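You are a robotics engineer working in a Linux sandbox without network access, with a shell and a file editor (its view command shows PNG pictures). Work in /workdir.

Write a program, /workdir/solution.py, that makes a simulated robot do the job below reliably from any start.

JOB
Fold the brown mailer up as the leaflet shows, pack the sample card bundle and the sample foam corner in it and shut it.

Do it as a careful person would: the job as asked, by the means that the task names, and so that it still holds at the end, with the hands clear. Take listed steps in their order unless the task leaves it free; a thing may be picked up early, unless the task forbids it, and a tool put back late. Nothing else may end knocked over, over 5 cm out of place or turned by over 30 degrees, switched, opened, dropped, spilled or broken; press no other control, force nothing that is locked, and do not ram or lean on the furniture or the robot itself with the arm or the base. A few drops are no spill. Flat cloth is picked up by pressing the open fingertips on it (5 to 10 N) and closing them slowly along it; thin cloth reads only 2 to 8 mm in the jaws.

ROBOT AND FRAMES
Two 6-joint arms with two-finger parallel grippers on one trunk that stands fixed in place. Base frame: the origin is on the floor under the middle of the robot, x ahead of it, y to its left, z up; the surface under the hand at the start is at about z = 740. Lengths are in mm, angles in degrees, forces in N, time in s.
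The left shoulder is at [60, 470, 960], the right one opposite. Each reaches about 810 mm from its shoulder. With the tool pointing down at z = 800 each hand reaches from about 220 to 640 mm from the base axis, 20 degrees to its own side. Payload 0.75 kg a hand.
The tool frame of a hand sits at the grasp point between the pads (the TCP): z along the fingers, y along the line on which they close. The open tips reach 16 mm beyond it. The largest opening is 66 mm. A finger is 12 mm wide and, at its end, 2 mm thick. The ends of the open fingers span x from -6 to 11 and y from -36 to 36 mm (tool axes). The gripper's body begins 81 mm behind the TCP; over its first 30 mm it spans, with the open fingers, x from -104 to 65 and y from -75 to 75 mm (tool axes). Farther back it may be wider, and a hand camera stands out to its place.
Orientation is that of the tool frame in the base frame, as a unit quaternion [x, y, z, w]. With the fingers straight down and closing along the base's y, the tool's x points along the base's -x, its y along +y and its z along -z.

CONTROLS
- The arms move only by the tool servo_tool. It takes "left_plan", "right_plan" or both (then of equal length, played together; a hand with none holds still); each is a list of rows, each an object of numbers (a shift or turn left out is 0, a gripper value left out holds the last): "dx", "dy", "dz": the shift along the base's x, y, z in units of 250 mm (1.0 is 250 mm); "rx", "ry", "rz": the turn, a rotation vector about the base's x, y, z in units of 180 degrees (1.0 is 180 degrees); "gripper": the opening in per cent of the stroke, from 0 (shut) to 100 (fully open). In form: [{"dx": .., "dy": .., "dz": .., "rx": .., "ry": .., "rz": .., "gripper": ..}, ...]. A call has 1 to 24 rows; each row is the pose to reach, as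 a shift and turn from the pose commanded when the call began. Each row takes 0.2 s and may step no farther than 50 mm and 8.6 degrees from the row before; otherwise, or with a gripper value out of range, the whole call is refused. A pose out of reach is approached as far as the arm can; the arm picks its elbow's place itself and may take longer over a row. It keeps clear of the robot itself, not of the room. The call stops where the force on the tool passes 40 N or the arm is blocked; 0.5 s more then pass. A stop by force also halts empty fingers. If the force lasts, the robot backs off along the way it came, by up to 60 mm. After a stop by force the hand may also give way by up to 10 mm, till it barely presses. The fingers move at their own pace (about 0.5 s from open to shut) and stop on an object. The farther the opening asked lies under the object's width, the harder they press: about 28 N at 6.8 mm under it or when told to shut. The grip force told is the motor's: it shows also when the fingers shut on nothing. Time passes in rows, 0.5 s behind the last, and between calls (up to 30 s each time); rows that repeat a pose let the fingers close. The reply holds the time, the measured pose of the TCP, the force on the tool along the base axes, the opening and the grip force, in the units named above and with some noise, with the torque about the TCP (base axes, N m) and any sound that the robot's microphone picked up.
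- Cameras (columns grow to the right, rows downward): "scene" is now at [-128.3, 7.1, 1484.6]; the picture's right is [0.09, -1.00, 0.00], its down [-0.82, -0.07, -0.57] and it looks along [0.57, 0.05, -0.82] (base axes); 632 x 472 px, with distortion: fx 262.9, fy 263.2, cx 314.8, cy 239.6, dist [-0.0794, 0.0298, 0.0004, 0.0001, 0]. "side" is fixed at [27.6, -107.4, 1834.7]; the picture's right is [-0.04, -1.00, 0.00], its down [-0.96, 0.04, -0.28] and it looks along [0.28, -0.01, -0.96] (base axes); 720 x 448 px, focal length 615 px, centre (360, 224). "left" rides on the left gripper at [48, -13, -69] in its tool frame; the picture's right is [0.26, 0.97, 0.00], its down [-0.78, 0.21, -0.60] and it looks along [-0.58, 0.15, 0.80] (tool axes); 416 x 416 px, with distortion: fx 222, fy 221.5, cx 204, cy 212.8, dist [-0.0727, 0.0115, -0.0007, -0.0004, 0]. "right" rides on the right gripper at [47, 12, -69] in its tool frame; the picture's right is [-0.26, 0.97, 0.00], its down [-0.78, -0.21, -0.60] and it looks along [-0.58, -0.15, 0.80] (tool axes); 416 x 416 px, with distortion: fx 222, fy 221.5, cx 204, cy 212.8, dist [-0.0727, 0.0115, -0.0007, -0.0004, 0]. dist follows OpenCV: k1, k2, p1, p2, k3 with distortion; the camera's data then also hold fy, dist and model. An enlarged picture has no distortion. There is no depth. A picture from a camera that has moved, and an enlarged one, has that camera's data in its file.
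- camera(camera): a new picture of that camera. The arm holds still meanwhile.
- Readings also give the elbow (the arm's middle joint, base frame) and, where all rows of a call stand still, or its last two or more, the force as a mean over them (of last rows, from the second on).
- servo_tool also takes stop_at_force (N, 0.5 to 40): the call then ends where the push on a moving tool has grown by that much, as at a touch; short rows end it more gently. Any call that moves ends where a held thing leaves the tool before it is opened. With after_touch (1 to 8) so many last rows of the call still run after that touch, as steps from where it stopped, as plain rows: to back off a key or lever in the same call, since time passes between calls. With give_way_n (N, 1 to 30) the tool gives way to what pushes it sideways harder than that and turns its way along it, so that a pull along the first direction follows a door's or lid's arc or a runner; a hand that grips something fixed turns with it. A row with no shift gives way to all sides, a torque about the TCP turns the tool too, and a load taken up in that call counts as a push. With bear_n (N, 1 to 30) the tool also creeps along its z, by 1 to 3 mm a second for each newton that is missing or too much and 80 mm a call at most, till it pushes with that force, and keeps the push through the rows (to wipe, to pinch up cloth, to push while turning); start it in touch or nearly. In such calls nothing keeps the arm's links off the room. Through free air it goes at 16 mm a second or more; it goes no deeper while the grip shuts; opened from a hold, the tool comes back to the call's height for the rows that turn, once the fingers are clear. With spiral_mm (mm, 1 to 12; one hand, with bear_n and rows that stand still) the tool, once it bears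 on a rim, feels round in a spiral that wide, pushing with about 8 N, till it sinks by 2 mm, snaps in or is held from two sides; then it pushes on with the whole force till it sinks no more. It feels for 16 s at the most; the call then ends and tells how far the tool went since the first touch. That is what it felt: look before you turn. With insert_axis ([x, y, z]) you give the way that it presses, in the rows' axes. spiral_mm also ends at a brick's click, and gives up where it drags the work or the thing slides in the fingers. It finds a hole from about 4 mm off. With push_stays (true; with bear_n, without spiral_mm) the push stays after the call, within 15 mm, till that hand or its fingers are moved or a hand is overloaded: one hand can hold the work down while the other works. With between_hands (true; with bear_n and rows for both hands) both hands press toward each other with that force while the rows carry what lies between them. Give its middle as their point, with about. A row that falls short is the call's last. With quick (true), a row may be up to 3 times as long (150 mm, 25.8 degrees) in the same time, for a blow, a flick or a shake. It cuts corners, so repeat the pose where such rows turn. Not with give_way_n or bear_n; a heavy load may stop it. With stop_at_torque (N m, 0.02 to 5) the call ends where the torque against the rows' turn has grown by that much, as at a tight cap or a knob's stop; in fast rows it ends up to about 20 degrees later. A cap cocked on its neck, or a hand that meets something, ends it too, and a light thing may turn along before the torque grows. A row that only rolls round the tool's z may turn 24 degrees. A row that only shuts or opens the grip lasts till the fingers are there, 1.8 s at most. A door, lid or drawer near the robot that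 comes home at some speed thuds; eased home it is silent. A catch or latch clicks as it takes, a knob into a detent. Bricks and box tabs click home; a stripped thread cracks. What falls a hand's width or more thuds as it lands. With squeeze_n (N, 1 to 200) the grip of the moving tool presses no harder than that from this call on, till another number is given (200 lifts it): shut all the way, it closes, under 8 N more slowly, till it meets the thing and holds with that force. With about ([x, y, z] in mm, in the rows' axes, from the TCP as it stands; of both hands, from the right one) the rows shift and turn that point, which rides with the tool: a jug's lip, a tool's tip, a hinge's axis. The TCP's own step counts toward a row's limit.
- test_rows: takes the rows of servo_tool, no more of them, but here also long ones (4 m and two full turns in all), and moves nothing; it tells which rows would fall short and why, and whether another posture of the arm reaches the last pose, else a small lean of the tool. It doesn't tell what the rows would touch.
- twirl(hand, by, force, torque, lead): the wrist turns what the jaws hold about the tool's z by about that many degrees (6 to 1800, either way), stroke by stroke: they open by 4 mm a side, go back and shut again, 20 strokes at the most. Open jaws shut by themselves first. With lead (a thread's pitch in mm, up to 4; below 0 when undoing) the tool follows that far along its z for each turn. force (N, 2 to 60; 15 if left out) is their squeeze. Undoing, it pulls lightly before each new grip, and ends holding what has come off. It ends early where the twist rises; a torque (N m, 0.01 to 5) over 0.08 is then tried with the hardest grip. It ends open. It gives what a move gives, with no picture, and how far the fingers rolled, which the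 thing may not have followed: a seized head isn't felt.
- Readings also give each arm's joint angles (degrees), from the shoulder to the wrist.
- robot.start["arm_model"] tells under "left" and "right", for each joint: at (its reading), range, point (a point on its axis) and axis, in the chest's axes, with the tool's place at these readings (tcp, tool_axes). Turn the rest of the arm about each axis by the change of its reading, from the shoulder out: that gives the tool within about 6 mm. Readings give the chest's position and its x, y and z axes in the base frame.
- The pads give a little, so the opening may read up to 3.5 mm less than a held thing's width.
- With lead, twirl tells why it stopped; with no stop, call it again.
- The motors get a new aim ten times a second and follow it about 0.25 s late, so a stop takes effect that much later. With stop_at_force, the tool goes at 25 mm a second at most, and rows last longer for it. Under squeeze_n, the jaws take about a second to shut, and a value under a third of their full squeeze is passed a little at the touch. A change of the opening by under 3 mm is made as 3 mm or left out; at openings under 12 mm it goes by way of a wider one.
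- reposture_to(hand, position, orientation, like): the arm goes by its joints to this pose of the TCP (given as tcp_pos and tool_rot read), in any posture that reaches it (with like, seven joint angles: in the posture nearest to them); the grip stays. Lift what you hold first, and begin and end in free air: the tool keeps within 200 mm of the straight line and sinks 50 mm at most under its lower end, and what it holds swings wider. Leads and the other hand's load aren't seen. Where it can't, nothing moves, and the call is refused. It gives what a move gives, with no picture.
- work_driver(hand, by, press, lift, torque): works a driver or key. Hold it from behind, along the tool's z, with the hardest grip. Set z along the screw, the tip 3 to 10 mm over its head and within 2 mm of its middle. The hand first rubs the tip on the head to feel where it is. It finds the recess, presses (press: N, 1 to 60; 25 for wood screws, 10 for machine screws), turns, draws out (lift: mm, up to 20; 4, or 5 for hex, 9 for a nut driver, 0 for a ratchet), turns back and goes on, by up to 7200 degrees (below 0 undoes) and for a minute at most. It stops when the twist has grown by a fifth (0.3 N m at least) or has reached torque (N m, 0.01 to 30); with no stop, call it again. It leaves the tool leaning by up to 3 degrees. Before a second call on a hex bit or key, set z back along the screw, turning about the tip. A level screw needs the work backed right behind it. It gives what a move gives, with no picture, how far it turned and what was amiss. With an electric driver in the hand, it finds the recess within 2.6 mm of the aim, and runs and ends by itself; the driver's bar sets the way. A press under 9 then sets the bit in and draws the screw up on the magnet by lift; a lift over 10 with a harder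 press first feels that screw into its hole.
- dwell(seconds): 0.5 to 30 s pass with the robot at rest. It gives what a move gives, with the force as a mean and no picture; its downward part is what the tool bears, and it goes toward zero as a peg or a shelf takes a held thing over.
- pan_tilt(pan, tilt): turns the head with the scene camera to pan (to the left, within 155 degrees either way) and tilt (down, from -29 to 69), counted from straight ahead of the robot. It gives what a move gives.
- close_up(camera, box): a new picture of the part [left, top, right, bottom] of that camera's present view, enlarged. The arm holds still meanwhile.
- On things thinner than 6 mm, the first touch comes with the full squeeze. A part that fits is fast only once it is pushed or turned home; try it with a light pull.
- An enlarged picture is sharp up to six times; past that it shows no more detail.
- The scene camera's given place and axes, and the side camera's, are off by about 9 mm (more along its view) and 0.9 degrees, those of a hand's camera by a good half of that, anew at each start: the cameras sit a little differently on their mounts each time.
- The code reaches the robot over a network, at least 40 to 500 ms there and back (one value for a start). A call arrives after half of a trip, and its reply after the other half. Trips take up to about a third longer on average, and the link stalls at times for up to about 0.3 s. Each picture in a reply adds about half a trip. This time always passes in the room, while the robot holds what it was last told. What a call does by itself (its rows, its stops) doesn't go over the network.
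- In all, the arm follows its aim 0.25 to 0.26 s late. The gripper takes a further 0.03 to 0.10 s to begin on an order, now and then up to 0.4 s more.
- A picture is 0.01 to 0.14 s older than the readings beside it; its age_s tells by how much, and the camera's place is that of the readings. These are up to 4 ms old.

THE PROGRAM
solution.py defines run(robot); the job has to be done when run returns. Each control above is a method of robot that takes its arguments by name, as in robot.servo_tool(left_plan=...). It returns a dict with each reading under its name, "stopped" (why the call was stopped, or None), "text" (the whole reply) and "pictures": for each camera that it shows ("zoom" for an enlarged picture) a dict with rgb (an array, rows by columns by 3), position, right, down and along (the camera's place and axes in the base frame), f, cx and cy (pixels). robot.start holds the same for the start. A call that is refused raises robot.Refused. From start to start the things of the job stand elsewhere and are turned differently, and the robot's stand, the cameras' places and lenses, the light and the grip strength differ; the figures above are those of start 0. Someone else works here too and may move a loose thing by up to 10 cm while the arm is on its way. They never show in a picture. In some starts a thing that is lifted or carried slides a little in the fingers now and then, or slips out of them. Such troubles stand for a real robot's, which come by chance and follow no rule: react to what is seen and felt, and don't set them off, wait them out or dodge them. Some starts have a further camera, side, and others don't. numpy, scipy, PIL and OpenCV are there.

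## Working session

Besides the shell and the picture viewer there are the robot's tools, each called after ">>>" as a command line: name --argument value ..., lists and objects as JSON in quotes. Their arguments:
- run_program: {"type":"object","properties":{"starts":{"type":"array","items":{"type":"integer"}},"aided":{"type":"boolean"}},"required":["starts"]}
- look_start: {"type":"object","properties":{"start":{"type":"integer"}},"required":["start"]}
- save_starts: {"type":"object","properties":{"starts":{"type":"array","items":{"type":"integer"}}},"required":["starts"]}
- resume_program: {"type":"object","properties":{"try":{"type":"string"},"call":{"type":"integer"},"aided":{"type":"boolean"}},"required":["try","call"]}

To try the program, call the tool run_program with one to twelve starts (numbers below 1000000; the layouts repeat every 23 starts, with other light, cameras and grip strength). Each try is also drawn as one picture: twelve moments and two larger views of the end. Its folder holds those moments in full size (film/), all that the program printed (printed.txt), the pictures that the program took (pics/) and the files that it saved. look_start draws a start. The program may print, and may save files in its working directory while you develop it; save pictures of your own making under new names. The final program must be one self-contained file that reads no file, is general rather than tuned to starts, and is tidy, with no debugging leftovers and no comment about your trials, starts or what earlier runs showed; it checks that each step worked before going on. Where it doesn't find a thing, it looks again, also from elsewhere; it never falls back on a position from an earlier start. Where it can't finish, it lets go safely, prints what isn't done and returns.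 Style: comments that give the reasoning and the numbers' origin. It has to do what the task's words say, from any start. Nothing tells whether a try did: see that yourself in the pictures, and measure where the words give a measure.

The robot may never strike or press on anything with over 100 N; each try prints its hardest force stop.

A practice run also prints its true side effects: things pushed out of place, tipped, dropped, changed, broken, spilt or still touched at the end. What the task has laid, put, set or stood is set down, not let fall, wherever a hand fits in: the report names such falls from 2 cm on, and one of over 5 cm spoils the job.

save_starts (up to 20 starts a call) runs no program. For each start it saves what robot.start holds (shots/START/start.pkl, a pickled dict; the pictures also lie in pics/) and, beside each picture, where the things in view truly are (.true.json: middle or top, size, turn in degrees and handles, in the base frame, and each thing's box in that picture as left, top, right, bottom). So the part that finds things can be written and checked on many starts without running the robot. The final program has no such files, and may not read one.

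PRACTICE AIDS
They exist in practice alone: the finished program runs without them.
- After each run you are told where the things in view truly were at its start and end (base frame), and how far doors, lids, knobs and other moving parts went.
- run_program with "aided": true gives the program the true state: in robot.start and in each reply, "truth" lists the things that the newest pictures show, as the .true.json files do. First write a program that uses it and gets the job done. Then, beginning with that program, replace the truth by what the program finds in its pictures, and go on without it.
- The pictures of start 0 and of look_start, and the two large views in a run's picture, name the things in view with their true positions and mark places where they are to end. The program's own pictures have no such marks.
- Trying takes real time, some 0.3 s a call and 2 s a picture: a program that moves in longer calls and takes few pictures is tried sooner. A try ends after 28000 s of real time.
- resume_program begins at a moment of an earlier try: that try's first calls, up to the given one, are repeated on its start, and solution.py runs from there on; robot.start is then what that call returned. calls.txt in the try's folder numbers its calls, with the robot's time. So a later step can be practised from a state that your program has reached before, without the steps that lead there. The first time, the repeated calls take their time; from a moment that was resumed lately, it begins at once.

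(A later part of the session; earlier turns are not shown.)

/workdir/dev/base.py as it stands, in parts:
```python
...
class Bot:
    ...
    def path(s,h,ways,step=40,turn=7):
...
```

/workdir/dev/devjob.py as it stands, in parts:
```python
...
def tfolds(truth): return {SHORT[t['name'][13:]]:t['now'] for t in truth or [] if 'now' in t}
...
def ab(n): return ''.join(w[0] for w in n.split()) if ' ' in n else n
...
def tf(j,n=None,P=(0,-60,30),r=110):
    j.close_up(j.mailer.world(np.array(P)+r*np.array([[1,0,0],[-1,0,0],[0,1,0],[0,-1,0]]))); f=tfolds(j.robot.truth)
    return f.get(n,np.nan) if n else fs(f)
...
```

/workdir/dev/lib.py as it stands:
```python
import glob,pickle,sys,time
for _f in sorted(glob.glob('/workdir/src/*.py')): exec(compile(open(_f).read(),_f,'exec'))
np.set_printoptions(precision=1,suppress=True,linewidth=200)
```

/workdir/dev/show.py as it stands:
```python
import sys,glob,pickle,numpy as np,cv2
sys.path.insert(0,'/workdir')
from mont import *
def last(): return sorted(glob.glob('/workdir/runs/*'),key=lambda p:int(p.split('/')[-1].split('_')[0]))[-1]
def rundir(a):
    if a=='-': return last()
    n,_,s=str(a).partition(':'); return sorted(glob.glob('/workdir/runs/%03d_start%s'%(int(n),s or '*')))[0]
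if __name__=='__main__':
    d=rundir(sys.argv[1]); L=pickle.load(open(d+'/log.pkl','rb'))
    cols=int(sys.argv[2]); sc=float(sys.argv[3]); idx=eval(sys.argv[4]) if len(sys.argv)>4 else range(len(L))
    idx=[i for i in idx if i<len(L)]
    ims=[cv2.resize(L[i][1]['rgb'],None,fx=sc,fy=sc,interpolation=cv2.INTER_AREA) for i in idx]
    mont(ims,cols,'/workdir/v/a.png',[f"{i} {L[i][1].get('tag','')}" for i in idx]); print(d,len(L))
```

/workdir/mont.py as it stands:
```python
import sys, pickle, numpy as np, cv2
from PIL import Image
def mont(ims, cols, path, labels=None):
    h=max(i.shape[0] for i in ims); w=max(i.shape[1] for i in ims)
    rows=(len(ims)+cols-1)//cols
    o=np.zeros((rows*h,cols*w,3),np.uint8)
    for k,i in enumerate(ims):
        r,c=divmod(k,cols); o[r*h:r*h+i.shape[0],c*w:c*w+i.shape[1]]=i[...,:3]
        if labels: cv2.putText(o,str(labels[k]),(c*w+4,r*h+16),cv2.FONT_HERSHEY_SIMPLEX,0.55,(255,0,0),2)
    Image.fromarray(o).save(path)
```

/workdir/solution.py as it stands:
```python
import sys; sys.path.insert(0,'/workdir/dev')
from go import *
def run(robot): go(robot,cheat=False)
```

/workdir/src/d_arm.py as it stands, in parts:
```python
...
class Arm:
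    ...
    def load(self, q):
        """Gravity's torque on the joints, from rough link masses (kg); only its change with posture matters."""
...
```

View /workdir/v/a.png

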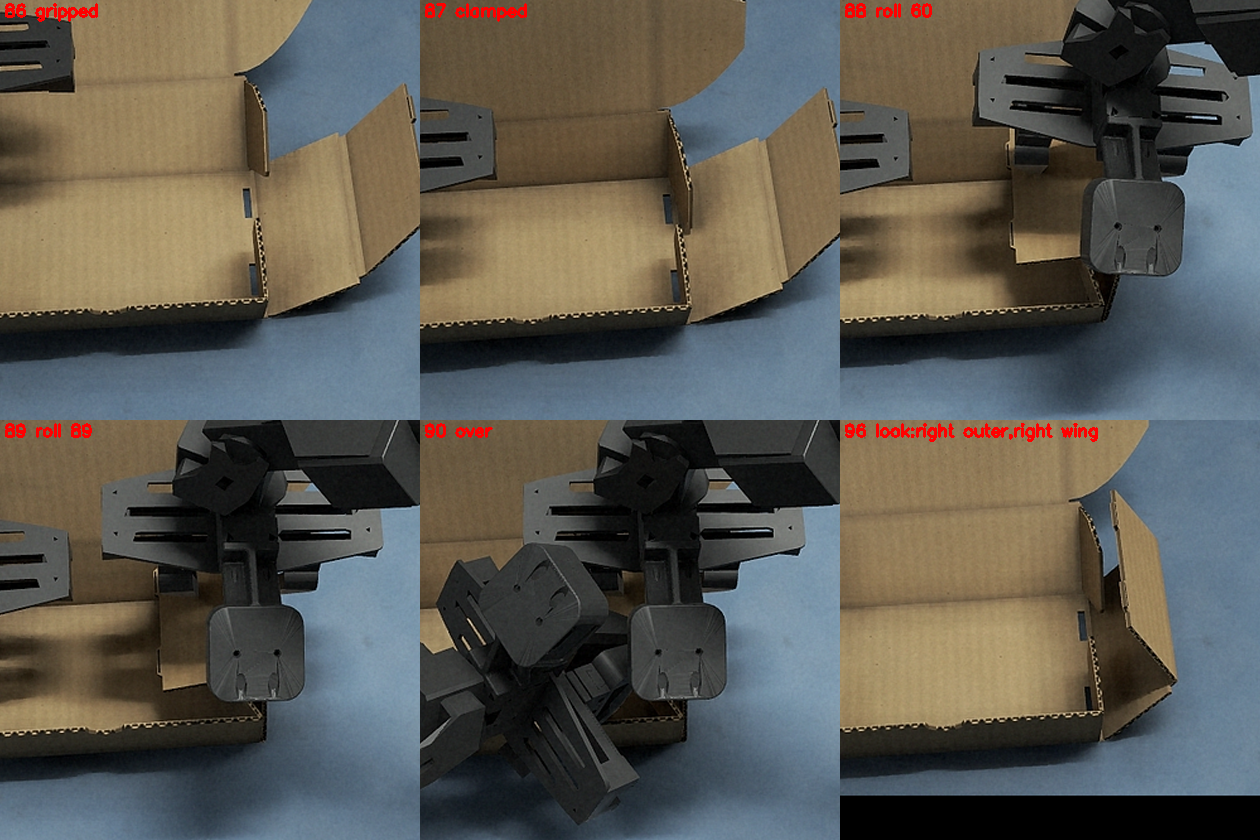

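```bash
cd /workdir; cat dev/devjob.py; cat dev/mk.sh; cat dev/crop.py; grep -n "roll \|clamped\|gripped l\|over l\|eased\|pressed\|opened" runs/09[5-9]_start2/notes.txt runs/10[01]_start2/notes.txt | cut -c1-260
```

```text
from lib import *
import os
SHORT={'front wall':'front','back wall':'back','lid':'lid','tuck flap':'flap'}
for _h in HANDS: SHORT.update({_h+' outer wall':_h+' outer',_h+' wall top':_h+' top',_h+' inner wall':_h+' inner',_h+' front ear':_h+' front ear',_h+' back ear':_h+' back ear',_h+' lid wing':_h+' wing'})
def tfolds(truth): return {SHORT[t['name'][13:]]:t['now'] for t in truth or [] if 'now' in t}
def tpose(truth):
    for t in truth or []:
        if t['name']=='brown mailer': return t['centre'][:2]+[t['yaw'],t['tilt']]
    return []
def ab(n): return ''.join(w[0] for w in n.split()) if ' ' in n else n
def fs(f,lim=1.5): return ' '.join('%s=%.0f'%(ab(k),v) for k,v in sorted(f.items()) if abs(v)>lim)
class Rec:
    def __init__(s,robot): s.robot=robot; s.start=robot.start; s.log=[]; s.n=0; s.truth=None; s.job=None; s.tag=''; s.Refused=robot.Refused
    def __getattr__(s,name):
        f=getattr(s.robot,name)
        def call(**kw):
            r=f(**kw); s.n+=1
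            if r.get('stopped'): print('STOP',s.n,r['stopped'])
            if 'sound' in r.get('text','').lower() or 'click' in r.get('text','').lower(): print('HEARD',s.n,r.get('heard','?'+r['text'][-80:]))
            for c,p in (r.get('pictures') or {}).items():
                if name not in('camera','close_up'): continue
                s.truth=r.get('truth'); p=dict(p); p['truth']=s.truth; p['tag']=s.tag; p['n']=s.n; p['state']={k:v for k,v in s.job.reply.items() if k not in('pictures','text','truth','arm_model')}
                j=s.job; p['scene_error']=j.scene_error; p['gains']=j.gains; p['mailer']=j.mailer and (j.mailer.x,j.mailer.y,j.mailer.yaw,dict(j.mailer.folds)); p['errors']={h:j.arm[h].errors for h in HANDS}; p['guess']=s.__dict__.get('guess'); p['mounts']={h:(j.arm[h].mount.position,j.arm[h].mount.axes,j.arm[h].pose()) for h in HANDS if hasattr(j.arm[h],'mount')}
                s.log.append((kw.get('camera')+('_zoom' if c=='zoom' else ''),p))
            return r
        return call
def begin(robot,cls,ck=None):
    rec=Rec(robot)
    if ck:
        d=pickle.load(open(ck,'rb')); j=object.__new__(cls); j.gains=(1,1,1); j.__dict__.update(d['job']); j.robot=rec; rec.n=d['n']; j.reply=d['reply']; [a.__dict__.setdefault('synced',True) for a in j.arm.values()]
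    else: j=cls(rec)
    rec.job=j; return j
def check(j,name):
    if getattr(j,'dry',0): return
    d={k:v for k,v in j.__dict__.items() if k not in('robot','reply') and not callable(v)}
    o=d['overview'].at(d['overview'].position,d['overview'].axes); d['overview']=o
    for v in [o]+[a.mount for a in j.arm.values() if hasattr(a,'mount')]:
        for k in ('rgb','bright','brown','robot'): v.__dict__.pop(k,None)
        v.data={k:x for k,x in v.data.items() if k!='rgb'}
    pickle.dump(dict(job=d,n=j.robot.n,reply={k:v for k,v in j.reply.items() if k!='pictures'}),open('ck_%s.pkl'%name,'wb')); isinstance(name,str) and print('CK',name,j.robot.n)
def end(j): pickle.dump(j.robot.log,open('log.pkl','wb'))
def peek(j,tag,P=None,rad=150):
    j.robot.tag=tag
    if P is None: v=j.mailer_view(j.mailer)
    else: v=j.close_up(j.mailer.world(np.array(P)+rad*np.array([[1,0,0],[-1,0,0],[0,1,0],[0,-1,0]])))
    j.robot.tag=''; f=tfolds(j.robot.truth); print(tag,'|',fs(f),tpose(j.robot.truth)); return v,f
def tip(j,h,t=TIP): p,R=j.arm[h].pose(); return j.mailer.local(p+R@t)
def rep(j,h,tag='',t=TIP):
    a=j.arm[h]; p,R=a.pose(a.wanted); print(tag,h[0],'want',j.mailer.local(p+R@t),'at',tip(j,h,t),'F',a.force@j.mailer.axes)
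def at(j,P,R,g=None,t=TIP,F=(0,0,0)):
    R=j.mailer.axes@R; return Way(j.mailer.world(P)-R@t,R,g,j.mailer.axes@F)
class Dry:
    start=None; Refused=Exception
    def dwell(s,**k): return s.job.reply
def dry(j):
    def play(commands,**o):
        for h,p in commands.items():
            a=j.arm[h]; a.command=p[-1][0]; a.q=a.command+a.lag(a.command,0)
            for q,g in p:
                if g is not None: a.opening=a.width=g
            P,R=a.pose(); z=min((P+R@(TIP+[0,s*a.opening/2,0]))[2] for s in(-1,1)); a.force=np.array([0,0,3*max(0,2-z)])
        return True
    for a in j.arm.values(): a.lag_terms=a.lag_terms*0; a.learn=lambda k:0; a.lead=lambda q,p:0*q
    def reposture(h,p,R,bend=1):
        a=j.arm[h]; q=a.posture(p,R,bend)
        if q is None: raise Failed('reposture %s'%p)
        j.play({h:[(x,None) for x in np.linspace(a.q,q,20)]}); a.wanted=q; a.push=np.zeros(3); a.trim=np.zeros(3); a.synced=True
    j.reposture=reposture
    j.play=play; j.close_up=lambda *a,**k:None; j.picture=lambda *a,**k:None; j.mailer_view=lambda *a,**k:None
    j.fit_mailer=lambda v,g,*a,**k:(g,300,1.0); j.robot.robot.job=j; j.dry=True
_begin=begin
def begin(robot,cls,ck=None):
    if isinstance(robot,Dry) and not ck:
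        robot.start=pickle.load(open('/workdir/shots/12/start.pkl','rb')); j=_begin(robot,cls); j.mailer=Mailer(*eval(os.environ.get('M','387,130,-88')))
        for h,a in j.arm.items(): a.q=a.wanted=a.command=a.solve(REST[h],DOWN,a.q); a.synced=True
        j.prepare=lambda:None
    else: j=_begin(robot,cls,ck)
    if isinstance(robot,Dry): dry(j)
    return j

def trace(j):
    move=j.move; j.robot.moves=[]
    def wrapped(ways,**o):
        q0={h:j.arm[h].q for h in ways}; ok=move(ways,**o)
        for h in ways:
            a=j.arm[h]; p,R,pts,ax=a.chain(a.q)
            j.robot.moves.append(dict(h=h,q=a.q,q0=q0[h],qc=a.command,want=a.wanted,s=a.heading,g=a.load(a.q),F=a.force,T=np.array(j.reply.get(h+'_wrist_torque',[0,0,0])),free=o.get('free',True),J=np.r_[np.cross(ax,p-pts).T,ax.T],R=R,tag=j.robot.tag,n=j.robot.n))
        return ok
    j.move=wrapped
def end(j):
    pickle.dump(j.robot.log,open('log.pkl','wb')); pickle.dump(j.robot.__dict__.get('moves',[]),open('moves.pkl','wb'))
def tf(j,n=None,P=(0,-60,30),r=110):
    j.close_up(j.mailer.world(np.array(P)+r*np.array([[1,0,0],[-1,0,0],[0,1,0],[0,-1,0]]))); f=tfolds(j.robot.truth)
    return f.get(n,np.nan) if n else fs(f)
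def hover(j,h,w,tol=0.8):
    a=j.arm[h]; off=np.zeros(3)
    for k in range(4):
        j.move({h:[Way(w.p+off,w.R,w.opening)]},free=k==0); e=w.p-a.pose()[0]
        if np.abs(e[:2]).max()<tol: break
        off=off+e*[1,1,0]
    return j.mailer.axes.T@off
def relook(j,tag='look'):
    v,f=peek(j,tag); j.mailer=j.fit_mailer(v,j.mailer.but(f))[0]
def wait(j,s): j.take(j.robot.dwell(seconds=s))
def note(j,tag):
    j.robot.tag=tag; j.close_up(j.mailer.world(np.array([[230,0,0],[-230,0,0],[0,200,100],[0,-120,0]]))); j.robot.tag=''
    if getattr(j,'dry',0): return
    s=' '.join('%s%s w%.0f F%s'%(h[0],np.round(j.where(h)).astype(int).tolist(),j.arm[h].width,np.round(j.arm[h].force@j.mailer.axes).astype(int).tolist()) for h in HANDS if j.where(h)[2]<170).replace(', ',',')
    f=tfolds(j.robot.truth); f={k:v for k,v in f.items() if abs(v-j.mailer.folds[k])>4}
    print(' ',tag,s,'|',fs(f,-1),str(tpose(j.robot.truth)).replace('.0','').replace(' ',''),things(j) if tag in('over','pushed') else '')
Hands.note=note
def relook(j,tag='look',dryf=None):
    if getattr(j,'dry',0): j.mailer=j.mailer.but(dryf); return
    j.robot.tag=tag; v=j.mailer_view(j.mailer); j.robot.tag=''; f=tfolds(j.robot.truth); m,c,s=j.fit_mailer(v,j.mailer.but(f),slack=14); j.mailer=m
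    print(tag,'|',fs(f),tpose(j.robot.truth),'fit %.0f %.0f %.1f n%d %.2f'%(m.x,m.y,m.yaw,c,s))
def fold(j,**f):
    j.mailer=j.mailer.but({k.replace('_',' '):v for k,v in f.items()})

def need(j,name,lo,hi=999):
    if getattr(j,'dry',0): return
    v=tfolds(j.robot.truth).get(name)
    if v is not None and not lo<=v<=hi: raise Failed('%s=%.0f'%(name,v))

def resync(j):
    if getattr(j,'dry',0):
        for a in j.arm.values(): a.synced=True
        return
    L=pickle.load(open('/workdir/runs/051_start12/ck_ri.pkl','rb'))['job']['arm']
    for h in HANDS: j.arm[h].lag_terms=L[h].lag_terms; j.arm[h].lag_doubt=L[h].lag_doubt; j.reposture(h,REST[h],DOWN)
def foot(j,h,tag):
    j.robot.tag=tag; j.close_up(j.mailer.world(np.array([[150,0,0],[-150,0,0],[0,100,100],[0,-80,0]]))); j.robot.tag=''
    if getattr(j,'dry',0): return
    f=tfolds(j.robot.truth); o,t,i=[f.get(h+' '+n,np.nan) for n in('outer','top','inner')]; a=np.radians(np.cumsum([o,t,i])); L=np.array([63.1,6.8,65.3])
    s=' '.join('%s%s w%.1f F%s'%(k[0],np.round(j.where(k)).astype(int).tolist(),j.arm[k].width,np.round(j.arm[k].force@j.mailer.axes).astype(int).tolist()) for k in HANDS).replace(', ',',')
    print(' ',tag,s,'g%.0f'%j.reply[h+'_grip_force'],'| %.1f %.1f %.1f foot u%.1f z%.1f'%(o,t,i,93.2+L@np.cos(a),1.5+L@np.sin(a)),'b%.0f f%.0f'%(f.get('back',np.nan),f.get('front',np.nan)),str(tpose(j.robot.truth)).replace('.0','').replace(' ',''))
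Hands.foot=foot

def say(j,*a): print('   ',*[np.round(x,2) if isinstance(x,(float,np.floating)) else x for x in a])
Arms.say=say
def things(j):
    out=''
    for t in j.robot.truth or []:
        if t['name'].startswith('sample'): out+=' %s%s yaw%.0f t%.0f'%(t['name'][7],np.round(j.mailer.local(np.array(t['centre'])-TABLE)).astype(int).tolist(),wrap(t['yaw']-j.mailer.yaw),t.get('tilt',0))
    return out
_look=Cell.look
def devlook(j,expected=None,measure=()):
    if getattr(j,'dry',0): j.mailer=j.mailer.but(expected); return
    j.robot.tag='look:'+','.join(measure); g=j.mailer.but(expected); j.robot.guess=(g.x,g.y,g.yaw,dict(g.folds)); v=_look(j,expected,measure); j.robot.tag=''
    f=tfolds(j.robot.truth); m=j.mailer; tp=tpose(j.robot.truth)
    s=' '.join('%s=%.0f/%.0f'%(ab(k),m.folds[k],f.get(k,np.nan)) for k in measure)
    bad=' '.join('%s=%.0f/%.0f'%(ab(k),m.folds[k],f[k]) for k in f if k not in measure and abs(f[k]-m.folds[k])>9)
    print('#%d look %.0f %.0f %.0f'%(j.robot.n,m.x,m.y,m.yaw),'(%+.0f %+.0f %+.0f t%.0f)'%(m.x-tp[0],m.y-tp[1],wrap(m.yaw-tp[2]),tp[3]) if tp else '',s,bad and '~ '+bad)
    if getattr(j,'cheat',0): j.mailer=m.but({k:f[k] for k in measure if k in f})
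    check(j,j.robot.n)
    return v
Cell.look=devlook
#!/bin/bash
# mk.sh "args of go"
printf "import sys; sys.path.insert(0,'/workdir/dev')\nfrom go import *\ndef run(robot): go(robot,$1)\n" > /workdir/solution.py
import sys,pickle,numpy as np,cv2
sys.path.insert(0,'/workdir/dev'); sys.path.insert(0,'/workdir')
from lib import *
from mont import *
from show import rundir
# crop.py run cols "[i,..]" X,Y,Z half_mm
d=rundir(sys.argv[1]); L=pickle.load(open(d+'/log.pkl','rb')); cols=int(sys.argv[2]); idx=[i for i in eval(sys.argv[3]) if -len(L)<=i<len(L)]; P=np.array(eval(sys.argv[4]),float); half=float(sys.argv[5]); S=int(sys.argv[6]) if len(sys.argv)>6 else 360
ims=[]
for i in idx:
    p=L[i][1]; v=View(p).moved(p['scene_error']) if L[i][0].startswith('scene') else View(p); M=Mailer(*p['mailer']); c=v.project(M.world(P)); k=p['f']/np.linalg.norm(v.position-M.world(P))*half
    A=np.array([[S/2/k,0,S/2-c[0]*S/2/k],[0,S/2/k,S/2-c[1]*S/2/k]]); ims.append(cv2.warpAffine(p['rgb'],A,(S,S),flags=cv2.INTER_CUBIC))
mont(ims,cols,'/workdir/v/a.png',[f"{i} {L[i][1].get('tag','')}" for i in idx]); print(len(L))
runs/096_start2/notes.txt:16:opened (751.0, 4)
runs/097_start2/notes.txt:5:  over l[-1,27,38] w0 F[0,8,6] r[75,-42,4] w0 F[1,0,27] | back=124 front=12 lw=20 lid=-13 [327,106,-61,0]
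runs/099_start2/notes.txt:10:  over l[-2,25,38] w0 F[2,8,5] r[76,-43,4] w0 F[2,-2,28] | back=129 front=32 lw=20 lid=-20 [327,109,-61,0]
runs/100_start2/notes.txt:10:  gripped l[-90,45,37] w2 F[1,0,3] | back=50 front=70 lbe=90 lfe=92 li=21 lw=20 rbe=81 rfe=92 [384,8,-89,0]
runs/100_start2/notes.txt:11:  clamped l[-91,20,18] w2 F[-1,0,20] | back=92 front=70 lbe=89 lfe=92 li=21 lw=13 lid=-12 rbe=88 rfe=92 [382,8,-88,0]
runs/100_start2/notes.txt:12:  roll 60 l[-91,20,17] w2 F[0,-1,19] r[82,15,59] w44 F[2,-1,4] | back=92 lbe=88 lfe=92 lw=13 rbe=89 rfe=92 ri=99 ro=85 rt=12 [383,7,-87,0]
runs/100_start2/notes.txt:13:  roll 89 l[-91,20,18] w2 F[1,1,16] r[86,13,49] w15 F[-2,2,10] | back=92 lbe=88 lfe=92 lw=13 rbe=90 rfe=90 ri=138 ro=90 rt=18 [382,7,-88,0]
runs/100_start2/notes.txt:14:  over l[98,-38,82] w0 F[-3,-1,1] r[91,11,44] w8 F[0,1,9] | back=91 front=87 lbe=81 lfe=92 lid=-4 rbe=90 rfe=90 ri=121 ro=90 rt=59 [383,7,-89,0]
runs/100_start2/notes.txt:15:  eased l[98,-37,74] w0.0 F[9,3,28] r[91,11,43] w8.8 F[0,1,7] g10 | 90.2 67.6 112.3 foot u86.8 z1.9 b91 f87 [383,7,-89,0]
runs/100_start2/notes.txt:16:  pressed 26 l[98,-38,73] w0.0 F[3,0,29] r[89,11,47] w19.8 F[-1,0,-1] g1 | 89.9 69.9 91.0 foot u65.5 z5.3 b91 f86 [383,7,-89,0]
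runs/100_start2/notes.txt:17:  pressed 31 l[97,-37,72] w0.0 F[6,3,36] r[89,10,47] w19.8 F[-2,-1,-2] g0 | 90.6 80.0 86.4 foot u71.1 z2.1 b83 f86 [383,8,-89,0]
runs/100_start2/notes.txt:20:  gripped l[-90,25,24] w2 F[0,1,2] | back=60 front=86 lbe=89 lfe=92 li=21 lw=16 lid=-3 rbe=81 rfe=90 ri=71 [385,6,-89,0]
runs/100_start2/notes.txt:21:  clamped l[-92,17,11] w2 F[3,1,7] | back=79 front=86 lbe=88 lfe=91 li=21 lw=16 lid=-3 rbe=81 rfe=90 ri=71 [385,7,-88,0]
runs/100_start2/notes.txt:22:  roll 60 l[-101,15,5] w2 F[-2,1,6] r[88,21,64] w45 F[9,-6,15] | back=86 lbe=86 lfe=87 li=21 rbe=89 rfe=90 ri=54 ro=46 rt=66 [392,14,-83,0]
runs/100_start2/notes.txt:23:  roll 89 l[-102,15,4] w2 F[-2,2,5] r[77,20,69] w0 F[-4,4,21] | back=87 lbe=85 lfe=87 li=21 rbe=85 rfe=90 ri=83 ro=41 rt=40 [393,14,-83,0]
runs/100_start2/notes.txt:24:  over l[84,-30,83] w0 F[-2,0,2] r[79,21,68] w0 F[-3,2,24] | back=88 front=86 lbe=81 lfe=87 lid=-3 rbe=86 rfe=89 ri=84 ro=40 rt=39 [393,14,-84,0]
runs/100_start2/notes.txt:25:  eased l[86,-29,74] w0.0 F[2,1,31] r[78,21,68] w0.0 F[-4,4,22] g17 | 40.4 37.2 86.5 foot u79.9 z66.9 b88 f86 [393,14,-84,0]
runs/100_start2/notes.txt:26:  pressed 26 l[84,-28,72] w0.0 F[-4,-2,31] r[86,21,68] w19.1 F[4,-2,8] g0 | 42.8 35.4 88.2 foot u77.4 z66.4 b88 f87 [393,14,-84,0]
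runs/100_start2/notes.txt:27:  pressed 31 l[84,-28,72] w0.0 F[-1,-1,36] r[85,21,68] w19.4 F[3,-1,6] g0 | 43.1 35.5 88.2 foot u77.0 z66.2 b88 f87 [393,14,-84,0]
runs/101_start2/notes.txt:1:  gripped l[-89,47,38] w2 F[-1,0,4] | back=50 front=70 lbe=90 lfe=92 li=21 lw=20 rbe=81 rfe=92 [384,8,-89,0]
runs/101_start2/notes.txt:2:  clamped l[-90,20,19] w2 F[0,-3,19] | back=92 front=70 lbe=89 lfe=92 li=21 lw=13 lid=-13 rbe=88 rfe=92 [382,8,-88,0]
runs/101_start2/notes.txt:3:  roll 60 l[-91,20,19] w2 F[-1,-1,20] r[83,15,59] w44 F[2,-1,5] | back=92 lbe=88 lfe=92 lw=13 rbe=89 rfe=92 ri=98 ro=87 rt=12 [383,7,-87,0]
runs/101_start2/notes.txt:4:  roll 89 l[-90,20,19] w2 F[-1,0,18] r[87,13,47] w14 F[-2,3,10] | back=92 lbe=88 lfe=92 lw=13 rbe=90 rfe=90 ri=137 ro=90 rt=20 [382,7,-88,0]
runs/101_start2/notes.txt:5:  over l[98,-38,83] w0 F[-2,0,0] r[91,11,44] w8 F[0,1,8] | back=91 front=87 lbe=81 lfe=92 lid=-4 rbe=90 rfe=90 ri=121 ro=90 rt=59 [382,7,-89,0]
runs/101_start2/notes.txt:7:  eased l[98,-38,72] w0.0 F[3,1,32] r[92,11,42] w9.0 F[-2,2,6] g10 | 90.4 79.6 100.7 foot u86.9 z0.5 b88 f87 [382,6,-89,0]
runs/101_start2/notes.txt:8:  opened l[97,-38,72] w0.0 F[1,0,31] r[90,11,47] w20.0 F[1,0,-1] g0 | 90.4 80.1 100.2 foot u86.9 z0.4 b88 f87 [382,6,-89,0]
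runs/101_start2/notes.txt:18:  roll 60 l[-82,11,57] w44 F[-3,-1,2] r[46,4,4] w0 F[-2,1,30] | front=88 lbe=88 lfe=92 li=106 lo=79 lt=10 lw=108 rbe=90 rfe=90 ri=86 ro=90 rt=93 [385,8,-88,0]
runs/101_start2/notes.txt:19:  roll 89 l[-87,11,47] w14 F[4,4,4] r[46,4,4] w0 F[-2,2,32] | front=88 lbe=90 lfe=90 li=135 lo=90 lt=25 lw=80 rbe=90 rfe=90 ri=86 ro=90 rt=93 [385,8,-88,0]
runs/101_start2/notes.txt:20:  over l[-90,8,43] w8 F[1,1,7] r[-96,-40,84] w0 F[2,0,1] | back=86 front=88 lbe=90 lfe=90 li=121 lo=90 lt=59 lw=79 lid=-4 ri=86 rt=93 [381,9,-88,0]
runs/101_start2/notes.txt:22:  eased l[-90,7,41] w9.0 F[4,3,3] r[-97,-44,72] w0.0 F[-6,3,29] g10 | 90.4 79.6 100.7 foot u86.9 z0.5 b86 f88 [382,9,-87,0]
runs/101_start2/notes.txt:23:  opened l[-88,10,48] w20.0 F[0,0,-1] r[-97,-43,72] w0.0 F[-2,0,31] g0 | 90.4 79.9 100.3 foot u86.7 z0.4 b88 f89 [382,9,-87,0]
```

```bash
cd /workdir; cat > dev/tf.py <<'EOF'
import sys,pickle,numpy as np
sys.path.insert(0,'/workdir/dev'); sys.path.insert(0,'/workdir')
from devjob import *
from show import rundir
# tf.py run first_call last_call "names"
d=rundir(sys.argv[1]); L=pickle.load(open(d+'/log.pkl','rb')); a,b=int(sys.argv[2]),int(sys.argv[3]); names=sys.argv[4].split() if len(sys.argv)>4 else None
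for i,(c,p) in enumerate(L):
    if a<=p['n']<=b and p.get('truth'):
        f={ab(k):v for k,v in tfolds(p['truth']).items()}
        print(i,p['n'],p['tag'][:14].ljust(14),' '.join('%s=%.0f'%(k,f[k]) for k in (names or sorted(f)) if k in f))
EOF
python3 dev/tf.py 101 0 600 "front back lfe rfe lbe rbe ro rt ri lo lt li" | head -30; echo; python3 dev/tf.py 106 170 445 "front back lfe rfe lbe rbe ro rt ri"; echo; python3 dev/tf.py 099 170 445 "front back lfe rfe lbe rbe ro rt ri"
```

```text
0 431 gripped        front=70 back=50 lfe=92 rfe=92 lbe=90 rbe=81 lo=0 lt=0 li=21
1 433 clamped        front=70 back=92 lfe=92 rfe=92 lbe=89 rbe=88 lo=0 lt=0 li=21
2 444 roll 60        back=92 lfe=92 rfe=92 lbe=88 rbe=89 ro=87 rt=12 ri=98 lo=0 lt=0
3 446 roll 89        back=92 lfe=92 rfe=90 lbe=88 rbe=90 ro=90 rt=20 ri=137 lo=0 lt=0
4 457 over           front=87 back=91 lfe=92 rfe=90 lbe=81 rbe=90 ro=90 rt=59 ri=121
5 461 eased          front=87 back=88 lfe=92 rfe=90 lbe=81 rbe=90 ro=90 rt=80 ri=101
6 463 opened         front=87 back=88 lfe=92 rfe=90 lbe=81 rbe=90 ro=90 rt=80 ri=100
7 471 look:right out lfe=92 rfe=90 lbe=81 ro=90 rt=80 ri=100 lo=0 lt=0 li=21
8 478 look:          lfe=92 rfe=90 lbe=81 ro=90 rt=95 ri=85 lo=-0 lt=0 li=21
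9 488 look:          lfe=92 rfe=90 lbe=81 ro=90 rt=93 ri=86 lo=-0 lt=0 li=21
10 497 under          front=88 back=88 lfe=92 rfe=90 lbe=81 rbe=90 ro=90 rt=93 ri=86 lo=2 lt=3 li=30
11 499 raised         front=88 back=88 lfe=92 rfe=90 lbe=81 rbe=90 ro=90 rt=93 ri=86 lo=25 lt=3 li=25
12 501 raised         front=88 back=88 lfe=92 rfe=90 lbe=84 rbe=90 ro=90 rt=93 ri=86 lo=41 lt=1 li=25
13 503 raised         front=88 lfe=92 rfe=90 lbe=87 rbe=90 ro=90 rt=93 ri=86 lo=68 lt=-5 li=10
14 512 roll 60        front=88 lfe=92 rfe=90 lbe=88 rbe=90 ro=90 rt=93 ri=86 lo=79 lt=10 li=106
15 514 roll 89        front=88 lfe=90 rfe=90 lbe=90 rbe=90 ro=90 rt=93 ri=86 lo=90 lt=25 li=135
16 523 over           front=88 back=86 lfe=90 lbe=90 rt=93 ri=86 lo=90 lt=59 li=121
17 527 eased          front=88 back=86 lfe=90 rfe=90 lbe=90 rt=93 ri=86 lo=90 lt=80 li=101
18 529 opened         front=89 back=88 lfe=90 lbe=90 rt=93 ri=86 lo=90 lt=80 li=100
19 537 look:left oute lfe=90 rfe=90 lbe=90 ro=90 rt=93 ri=86 lo=90 lt=79 li=100
20 544 look:          lfe=90 rfe=90 lbe=90 ro=90 rt=93 ri=86 lo=90 lt=95 li=85

44 176 in             front=41 back=16 rfe=0 lbe=0 rbe=0 ro=0 rt=-0 ri=0
45 178 70             front=40 back=47 rfe=0 lbe=0 rbe=0 ro=0 rt=-0 ri=0
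46 180 over           front=40 back=124 rfe=0 lbe=0 rbe=0 ro=0 rt=-0 ri=0
47 187 look:back      front=40 back=56 lfe=0 rfe=0 lbe=0
48 197 look:          lfe=0 rfe=0 lbe=0 rbe=0 ro=0 rt=-0 ri=0
49 207 look:          lfe=0 rfe=0 lbe=0 rbe=0 ro=0 rt=-0 ri=0
50 221 look:left inne lfe=0 rfe=0 lbe=0 rbe=0 ro=0 rt=-0 ri=0
51 235 look:right inn lfe=0 rfe=0 lbe=0 rbe=0 ro=0 rt=-2 ri=19
52 239                front=40 back=49 lfe=0 rfe=0 lbe=0 rbe=0 ro=0 rt=-2 ri=19
53 244 shut 1         front=75 back=49 lfe=0 rfe=0 lbe=0 rbe=0 ro=0 rt=-1 ri=19
54 251 130            front=134 back=49 lfe=-0 rfe=-0 lbe=0 rbe=0 ro=0 rt=-1 ri=19
55 253 152            front=161 back=49 lfe=-76 rfe=-76 lbe=0 rbe=0 ro=0 rt=-1 ri=19
56 260 look:front     lfe=-37 rfe=-37 lbe=0 rbe=0 ro=0 rt=-1 ri=19
57 264                front=84 back=49 lfe=-37 rfe=-37 lbe=0 rbe=0 ro=0 rt=-1 ri=19
58 268 60             front=86 back=49 lfe=62 rfe=-37 lbe=0 rbe=0 ro=0 rt=-1 ri=19
59 270 140            front=81 back=49 lfe=141 rfe=-37 lbe=0 rbe=0 ro=0 rt=-1 ri=19
60 272 174            front=81 back=49 lfe=172 rfe=-37 lbe=0 rbe=0 ro=0 rt=-1 ri=19
61 279 look:left fron lfe=92 rfe=-37 lbe=0 rbe=0 ro=0 rt=-1 ri=19
62 283                front=81 back=49 lfe=92 lbe=0 rbe=0 ro=0
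63 287 60             front=84 back=49 lfe=92 rfe=60 lbe=0 rbe=0 ro=0 rt=-1 ri=19
64 289 140            front=78 back=49 lfe=92 rfe=141 lbe=0 rbe=0 ro=0 rt=-1
65 291 174            front=68 back=49 lfe=92 rfe=172 lbe=0 rbe=0 ro=0 rt=-1
66 298 look:right fro lfe=92 rfe=92 lbe=0 rbe=0 ro=0 rt=-1 ri=19
67 308 look:          lfe=92 rfe=92 lbe=0 rbe=0 ro=-0 rt=0 ri=19
68 312                front=67 back=49 lfe=92 rfe=92 lbe=0 rbe=0 ro=-0
69 318 50             back=52 lfe=92 rfe=92 lbe=0 rbe=53 ro=-0 rt=0 ri=19
70 320 125            back=47 lfe=92 rfe=92 lbe=0 rbe=132 ro=-0 rt=0
71 322 150            back=47 lfe=92 rfe=92 lbe=0 rbe=155 ro=-0 rt=0
72 329 look:right bac lfe=92 rfe=92 lbe=0 rbe=80 ro=0 rt=0 ri=19
73 334                front=67 back=47 lfe=92 rfe=92 lbe=0 rbe=80 ro=0 rt=0 ri=19
74 340 50             front=67 back=50 lfe=92 rfe=92 lbe=53 rbe=80 ro=0 rt=0
75 342 125            front=67 back=44 lfe=92 rfe=92 lbe=130 rbe=80 ro=0
76 344 150            front=67 back=44 lfe=92 rfe=92 lbe=156 rbe=80 ro=0 rt=0
77 351 look:left back lfe=92 rfe=92 lbe=81 rbe=80 ro=0 rt=0 ri=19
78 361 look:          lfe=92 rfe=92 lbe=81 rbe=80 ro=-0 rt=0 ri=20
79 365                front=68 back=46 lfe=92 rfe=92 lbe=81 rbe=80 ro=0
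80 370 under          front=68 back=46 lfe=92 rfe=92 lbe=81 rbe=80 ro=2 rt=3 ri=29
81 372 raised         front=68 back=46 lfe=92 rfe=92 lbe=81 rbe=80 ro=25 rt=3 ri=25
82 374 raised         front=68 back=46 lfe=92 rfe=92 lbe=81 rbe=80 ro=40 rt=1 ri=25
83 376 raised         front=68 back=46 lfe=92 rfe=92 lbe=81 rbe=80 ro=71 rt=1 ri=25
84 383 look:right out lfe=92 rfe=92 lbe=81 rbe=80 ro=32 rt=1 ri=25
85 384 look:back      lfe=92 rfe=92 lbe=81 rbe=80 ro=32 rt=1 ri=25
86 389 gripped        front=68 back=46 lfe=92 rfe=92 lbe=90 rbe=80
87 391 clamped        front=68 back=85 lfe=92 rfe=92 lbe=90 rbe=80
88 402 roll 60        back=89 lfe=92 rfe=105 lbe=90 rbe=89 ro=82 rt=8 ri=100
89 404 roll 89        back=89 lfe=92 rfe=122 lbe=90 rbe=90 ro=90 rt=-1 ri=107
90 415 over           front=71 back=86 lfe=92 rfe=121 lbe=82 rbe=94 ro=91 rt=-2 ri=108
91 419 eased          front=72 back=60 lfe=92 rfe=124 lbe=82 rbe=93 ro=92 rt=-0 ri=106
92 421 pressed 29     front=72 back=60 lfe=92 rfe=124 lbe=82 rbe=93 ro=92 rt=0 ri=105
93 425 eased 5        front=73 back=59 lfe=92 rfe=127 lbe=81 rbe=95 ro=93 rt=4 ri=101
94 427 eased 3        front=73 back=59 lfe=92 rfe=128 lbe=81 rbe=96 ro=93 rt=4 ri=101
95 429 opened         front=73 back=58 lfe=92 rfe=126 lbe=81 rbe=95 ro=93 rt=2 ri=103
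96 438 look:right out lfe=92 rfe=92 lbe=81 rbe=80 ro=53 rt=1 ri=64
97 439 look:right out lfe=92 rfe=92 lbe=81 rbe=80 ro=53 rt=1 ri=64
98 440 look:right out lfe=92 rfe=92 lbe=81 rbe=80 ro=53 rt=1 ri=64
99 444                front=73 back=56 lfe=92 rfe=92 lbe=81 rbe=85 ro=41 rt=6 ri=109

6 172 look:back      front=32 back=59 lfe=0 lbe=0
7 182 look:          lfe=0 rfe=0 lbe=0 rbe=0 ro=0 rt=-0 ri=0
8 192 look:          lfe=0 rfe=0 lbe=0 rbe=0 ro=0 rt=-0 ri=0
9 208 look:left inne lfe=0 rfe=0 lbe=0 rbe=0 ro=0 rt=-0 ri=0
10 221 look:right inn lfe=0 rfe=0 lbe=0 rbe=0 ro=0 rt=-0 ri=-0
11 238 look:right inn lfe=0 rfe=0 lbe=0 rbe=0 ro=-0 rt=-2 ri=20
12 250 shut 2         front=56 back=52 lfe=0 rfe=0 rbe=0 ro=0 rt=-1 ri=20
13 259 look:front     lfe=0 rfe=0 lbe=0 rbe=0 ro=0 rt=-1 ri=20
14 269 shut 2         front=76 back=52 lfe=0 rfe=0 lbe=0 rbe=0 ro=0 rt=-1 ri=20
15 276 130            front=133 back=52 lfe=-0 rfe=-0 lbe=0 rbe=0 ro=0 rt=-1 ri=20
16 278 152            front=161 back=52 lfe=-78 rfe=-78 lbe=0 rbe=0 ro=0 rt=-1 ri=20
17 287 look:front     lfe=-38 rfe=-38 lbe=0 rbe=0 ro=0 rt=-1 ri=20
18 294 60             front=85 back=52 lfe=60 rfe=-38 lbe=0 rbe=0 ro=0 rt=-1 ri=20
19 296 140            front=82 back=52 lfe=141 rfe=-38 lbe=0 rbe=0 ro=0 rt=-1 ri=20
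20 298 174            front=81 back=52 lfe=172 rfe=-38 lbe=0 rbe=0 ro=0 rt=-1 ri=20
21 305 look:left fron lfe=92 rfe=-38 lbe=0 rbe=0 ro=0 rt=-1 ri=20
22 312 60             front=84 back=52 lfe=92 rfe=60 lbe=0 rbe=0 ro=0 rt=-1 ri=20
23 314 140            front=79 back=52 lfe=92 rfe=141 lbe=0 rbe=0 ro=0 rt=-1
24 316 174            front=70 back=52 lfe=92 rfe=172 lbe=0 rbe=0 ro=0 rt=-1
25 323 look:right fro lfe=92 rfe=92 lbe=0 rbe=0 ro=0 rt=-1 ri=20
26 333 look:          lfe=92 rfe=92 lbe=0 rbe=0 ro=-0 rt=0 ri=20
27 343 look:          lfe=92 lbe=0 rbe=0 ro=-0 rt=0 ri=20
28 352 50             back=60 lfe=92 rfe=92 lbe=0 rbe=53 ro=-0 rt=0 ri=20
29 354 125            back=52 lfe=92 rfe=92 lbe=0 rbe=133 ro=-0 rt=0
30 356 150            back=51 lfe=92 rfe=92 lbe=0 rbe=157 ro=-0
31 363 look:right bac lfe=92 lbe=0 rbe=82 ro=0 rt=0 ri=20
32 373 50             front=70 back=53 lfe=92 rfe=92 lbe=52 rbe=82 ro=0 rt=0
33 375 125            front=70 back=50 lfe=92 rfe=92 lbe=131 rbe=82 ro=0
34 377 150            front=70 back=49 lfe=92 rfe=92 lbe=156 rbe=82 ro=0 rt=0
35 384 look:left back lfe=92 lbe=81 rbe=82 ro=0 rt=0 ri=20
```

```bash
cd /workdir; cat dev/go.py dev/ed.py dev/lib.py dev/n.sh; cat src/c_vision.py
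```

```text
from devjob import *
from coll import *
import traceback
def go(robot,ck=None,first=None,last=None,cheat=True,notes=True,setup=None):
    if ck: ck='/workdir/runs/%s/ck_%s.pkl'%tuple(ck.split(':'))
    j=begin(robot,Job,ck); D=getattr(j,'dry',0); j.cheat=cheat
    out=sys.stdout
    if not D: sys.stdout=open('notes.txt','w',buffering=1)
    if not notes: j.note=lambda t:0; j.foot=lambda h,t:0
    if D:
        st=int(os.environ.get('ST',12)); watch(j,os.environ.get('PAN','') or False)
        L=glob.glob('/workdir/runs/084_start%d/log.pkl'%st)
        if L: p=[p for k,p in pickle.load(open(L[0],'rb')) if p['tag']=='all'][0]; v=View(p).moved(p['scene_error'])
        else: v=View(pickle.load(open('/workdir/shots/%d/start.pkl'%st,'rb'))['pictures']['scene'])
        v=View(v.data,white_balance(v)).at(v.position,v.axes); m0=search_mailer(v,Mailer(350,0,0),range(0,360,4),260)
        j.room=Room(v,m0); T={n:find_thing(v,n,np.array([450,0,0]),(230,540)) for n in PACKING}
        if not ck: j.mailer=m0
        j.confirm=lambda:0; j.is_shut=lambda:True; j.find=lambda n:T[n]; j.hand_view=lambda h:0; j.holds=lambda n:True; j.say=lambda *a:(a[0] in('park','load')) and say(j,*a)
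        import lib; lib.find_thing=lambda v,n,*a:T[n]
        sd=j.set_down
        def set_down(t,*a): T[t.name]=t; return sd(t,*a)
        j.set_down=set_down
    if setup: setup(j)
    S=[(n,f) for n,_,f in j.steps()]; names=[n for n,_ in S]
    if ck and not first: first=names[names.index(ck.split('ck_')[1][:-4])+1]
    try:
        for n,f in S[names.index(first or 'cal'):names.index(last or 'shut')+1]:
            f(); check(j,n)
            if D: print('==',n)
            if n=='shut': print('DONE',file=out)
    except Failed as e: print('FAILED',e); print('FAILED',e,file=out); D or j.back_off()
    except Exception: traceback.print_exc(file=out)
    finally: sys.stdout=out; end(j)
    return j
def sub(p,old,new):
    p='/workdir/'+p; s=open(p).read(); assert s.count(old)==1,(p,old,s.count(old)); open(p,'w').write(s.replace(old,new))
def span(p,a,b,new):
    p='/workdir/'+p; s=open(p).read(); i=s.index(a); k=s.index(b,i) if b else len(s); open(p,'w').write(s[:i]+new+s[k:])
A,B,C,D,E,F,G,H,I,J=['src/'+n+'.py' for n in 'a_geom b_model c_vision d_arm e_find f_cell g_hands h_fold i_pack j_job'.split()]
import glob,pickle,sys,time
for _f in sorted(glob.glob('/workdir/src/*.py')): exec(compile(open(_f).read(),_f,'exec'))
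np.set_printoptions(precision=1,suppress=True,linewidth=200)
#!/bin/bash
# notes of the last run, or of run $1; $2 = width
d=$(ls -d /workdir/runs/${1:-}* | tail -1); cut -c1-${2:-175} $d/notes.txt | sed 's/ (the readings are from after the stop)//; s/; the commanded pose is now the measured one//'
# ---------------------------------------------------------------- pictures
class View:
    """A picture with its camera, and maps of how brown and how bright it is and of where the robot is."""

    def __init__(self, picture, gains=(1, 1, 1)):
        self.data = picture
        self.position = picture['position'] - TABLE
        self.axes = Rotation.from_matrix(np.c_[picture['right'], picture['down'], picture['along']]).as_matrix()
        self.rgb = cv2.GaussianBlur(picture['rgb'] * np.float32(gains), (0, 0), 0.7)
        self.size = np.array(self.rgb.shape[1::-1])
        self.bright = self.rgb.sum(2)
        self.brown = (self.rgb[..., 0] - self.rgb[..., 2]) / (self.bright + 60)
        # The robot is black or dark grey; the opening spares the board's thin dark edges.
        dark = (self.bright < 130) | ((self.bright < 260) & (np.ptp(self.rgb, axis=2) < 0.04 * self.bright + 3))
        kernel = np.ones((5, 5), np.uint8)
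        self.robot = cv2.dilate(cv2.morphologyEx(dark.astype(np.uint8), cv2.MORPH_OPEN, kernel), kernel).astype(np.float32)

    def moved(self, change):
        """The same picture with its camera shifted by change[:3] and turned by change[3:]."""
        return self.at(self.position + change[:3], spin(change[3:]) @ self.axes)

    def at(self, position, axes):
        view = object.__new__(View)
        view.__dict__.update(self.__dict__, position=position, axes=axes)
        return view

    def project(self, points):
        d = (np.asarray(points, float) - self.position) @ self.axes
        depth = np.maximum(d[..., 2], 0.4 * np.linalg.norm(d, axis=-1))     # keeps what is behind out of the picture
        x, y = d[..., 0] / depth, d[..., 1] / depth
        if 'dist' in self.data:
            k1, k2, p1, p2, k3 = self.data['dist']
            r2 = x * x + y * y
            gain = 1 + r2 * (k1 + r2 * (k2 + r2 * k3))
            x, y = (x * gain + 2 * p1 * x * y + p2 * (r2 + 2 * x * x),
                    y * gain + 2 * p2 * x * y + p1 * (r2 + 2 * y * y))
        f = self.data['f']
        return np.stack([self.data['cx'] + f * x, self.data['cy'] + self.data.get('fy', f) * y], -1)

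    def scale(self, mailer):
        """Pixels per mm at the mailer."""
        return self.data['f'] / np.linalg.norm(self.position - mailer.world([0, 0, 0]))

    def inside(self, pixels):
        return ((pixels > 2) & (pixels < self.size - 3)).all(-1)


def sample(image, pixels):
    pixels = pixels.astype(np.float32)
    return cv2.remap(image, pixels[..., 0], pixels[..., 1], cv2.INTER_LINEAR, borderMode=cv2.BORDER_REPLICATE)


def make_edges(spacing=4.0):
    """Points along all panel edges: panel number, place in the flat blank, outward direction, is it a cut edge."""
    rows = []
    for number, panel in enumerate(PANELS.values()):
        corners = panel['outline']
        sense = np.sign(cv2.contourArea(corners.astype(np.float32), True))
        for i, (a, b) in enumerate(zip(corners, np.roll(corners, -1, 0))):
            along, count = unit(b - a), max(1, int(np.linalg.norm(b - a) / spacing))
            for part in (np.arange(count) + 0.5) / count:
                rows.append([number, *(a + part * (b - a)), BOARD / 2, sense * along[1], -sense * along[0], 0, i in panel['cut']])
    rows = np.array(rows, float)
    return rows[:, 0].astype(int), rows[:, 1:4], rows[:, 4:7], rows[:, 7] > 0


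EDGE_PANEL, EDGE_PLACE, EDGE_OUTWARD, EDGE_CUT = make_edges()


def edge_points(mailer, eye):
    """The edge points in the room and their directions: on the face turned to the eye, but on the outside of a wall."""
    placed = list(mailer.placed().values())
    R = np.array([p[0] for p in placed])[EDGE_PANEL]
    points = np.einsum('nij,nj->ni', R, EDGE_PLACE) + np.array([p[1] for p in placed])[EDGE_PANEL]
    normal = R[:, :, 2] * np.sign(((eye - points) * R[:, :, 2]).sum(1))[:, None]
    face = np.where(np.abs(R[:, 2:, 2]) < 0.4, -R[:, :, 2], normal)
    return points + face * BOARD / 2, np.einsum('nij,nj->ni', R, EDGE_OUTWARD), normal


def first_hit(mailer, eye, points):
    """For the rays from the eye through the points: the first panel met (or -1), and how far beyond the point."""
    rays = points - eye
    nearest, panel_hit = np.full(len(points), np.inf), np.full(len(points), -1)
    for number, (name, (R, t)) in enumerate(mailer.placed().items()):
        origin, d = (eye - t) @ R, rays @ R
        reach = (BOARD / 2 - origin[2]) / np.where(np.abs(d[:, 2]) < 1e-9, 1e-9, d[:, 2])
        x, y = (origin[:2] + reach[:, None] * d[:, :2]).T[..., None]
        a = PANELS[name]['outline']
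        b = np.roll(a, -1, 0)
        crossing = ((a[:, 1] > y) != (b[:, 1] > y)) & (x < a[:, 0] + (y - a[:, 1]) * (b[:, 0] - a[:, 0]) / (b[:, 1] - a[:, 1] + 1e-9))
        hit = (crossing.sum(1) % 2 == 1) & (reach > 0) & (reach < nearest)
        nearest[hit], panel_hit[hit] = reach[hit], number
    return panel_hit, (nearest - 1) * np.linalg.norm(rays, axis=1)


def seen_edges(view, mailer):
    """The edge points that the view should show: numbers, pixels, outward picture directions, is it the outline."""
    points, outward, normal = edge_points(mailer, view.position)
    pixels = view.project(points)
    along = view.project(points + np.cross(normal, outward)) - pixels
    across = np.c_[along[:, 1], -along[:, 0]] / (np.linalg.norm(along, axis=1, keepdims=True) + 1e-9)
    across *= np.sign(((view.project(points + outward) - pixels) * across).sum(1))[:, None]
    ray = points - view.position
    ray /= np.linalg.norm(ray, axis=1, keepdims=True)
    aside = across @ view.axes[:, :2].T
    front, depth = first_hit(mailer, view.position, points - 2 * outward)
    visible = view.inside(pixels) & ((front == EDGE_PANEL) | (depth > -3)) & (np.abs((ray * normal).sum(1)) > 0.06)
    behind = first_hit(mailer, view.position, points + 5 * aside)[0]
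    chosen = np.flatnonzero(visible & (np.linalg.norm(along, axis=1) > 0.05))
    return chosen, pixels[chosen], across[chosen], behind[chosen] < 0


def find_outline(view, pixels, across, reach):
    """Looks across the expected outline, up to reach pixels, for the step from brown to not brown."""
    steps = np.arange(-reach - 1.5, reach + 1.6, 0.5)
    line = pixels[:, None] + across[:, None] * steps[:, None]
    brown = sample(view.brown, line)
    free = (sample(view.robot, line) < 0.1) & view.inside(line)
    fall, steps = (brown[:, :-6] - brown[:, 6:]) * free[:, 3:-3], steps[3:-3]
    best = (np.minimum(fall, 0.25) * (1 - 0.3 * np.abs(steps) / reach) + 0.1 * fall).argmax(1).clip(2, len(steps) - 3)
    near = np.take_along_axis(fall, best[:, None] + np.arange(-2, 3), 1)
    weight = near.clip(0) ** 4 + 1e-12
    offset = steps[best] + 0.5 * weight @ np.arange(-2, 3) / weight.sum(1)
    found = (near[:, 2] > 0.07) & (near[:, 0] > 0) & (near[:, 4] > 0)
    return pixels + across * offset[:, None], found, free[:, len(steps) // 2 + 3]


def fit_outline(scene, spread, reaches):
    """Fits parameters so that the model's outline lies on the pictured one.

    scene(parameters) gives the view and the mailer; spread is how far each parameter may be expected to be from
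    zero. Returns the parameters, their information matrix, the number of outline points that agree, and their share.
    """
    spread = np.asarray(spread, float)
    x, prior = np.zeros(len(spread)), np.diag(spread ** -2)
    for reach in reaches:
        view, mailer = scene(x)
        chosen, pixels, across, outline = seen_edges(view, mailer)
        if outline.sum() < 10:
            return x, prior, 0, 0.0
        target, found, free = find_outline(view, pixels[outline], across[outline], reach)
        chosen, target, across = chosen[outline][found], target[found], across[outline][found]

        def misses(parameters):
            v, m = scene(parameters)
            return ((v.project(edge_points(m, v.position)[0][chosen]) - target) * across).sum(1)

        miss = misses(x)
        slope = np.stack([(misses(x + d) - miss) / d.sum() for d in np.diag(spread / 100)], 1)
        step = np.zeros(len(x))
        for k in range(5):
            # Cauchy weights with a shrinking scale: stray matches count less and less.
            scale = max(reach / (2 + 2 * k), 0.6)
            weight = 0.25 / (scale ** 2 + (miss + slope @ step) ** 2)
            information = slope.T @ (slope * weight[:, None]) + prior
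            step = -np.linalg.solve(information, slope.T @ (weight * miss) + prior @ x)
        x = x + step
    agree = int((np.abs(miss + slope @ step) < 1.5).sum())
    return x, information, agree, agree / max(free.sum(), agree, 1)


def carried(name):
    """A panel and all that hang on it."""
    names = [name]
    for other, panel in PANELS.items():
        if panel['parent'] in names:
            names.append(other)
    return names


def contrast(view, scale):
    """Structure tensor (xx, xy, yy) of the colours' logarithms, per mm; scale is in pixels per mm."""
    logs = cv2.GaussianBlur(np.log(view.rgb + 20), (0, 0), 0.5 * scale)
    dy, dx = np.gradient(logs * scale, axis=(0, 1))
    return cv2.GaussianBlur(np.dstack([(dx * dx).mean(2), (dx * dy).mean(2), (dy * dy).mean(2)]), (0, 0), 1.0 * scale)


def edge_support(view, tensor, mailer, name):
    """How well the picture bears out the free edges and the outline of a panel and of what hangs on it."""
    chosen, pixels, across, outline = seen_edges(view, mailer)
    keep = np.isin(EDGE_PANEL[chosen], [list(PANELS).index(n) for n in carried(name)]) & (EDGE_CUT[chosen] | outline)
    if not keep.any():
        return 0.0
    pixels, (nx, ny), outline = pixels[keep, None], across[keep].T, outline[keep]
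    xx, xy, yy = sample(tensor, pixels)[:, 0].T
    sharp = np.sqrt(np.maximum(xx * nx * nx + 2 * xy * nx * ny + yy * ny * ny, 0))
    gap = across[keep, None] * 3.5 * view.scale(mailer)
    inner, outer = sample(view.brown, pixels - gap)[:, 0], sample(view.brown, pixels + gap)[:, 0]
    support = np.minimum(sharp / 0.06, 1) + outline * np.clip((inner - outer) / 0.12, 0, 1) - 0.5 * (1 + outline) - (inner < 0.04)
    return float(support @ (sample(view.robot, pixels)[:, 0] < 0.1))
```

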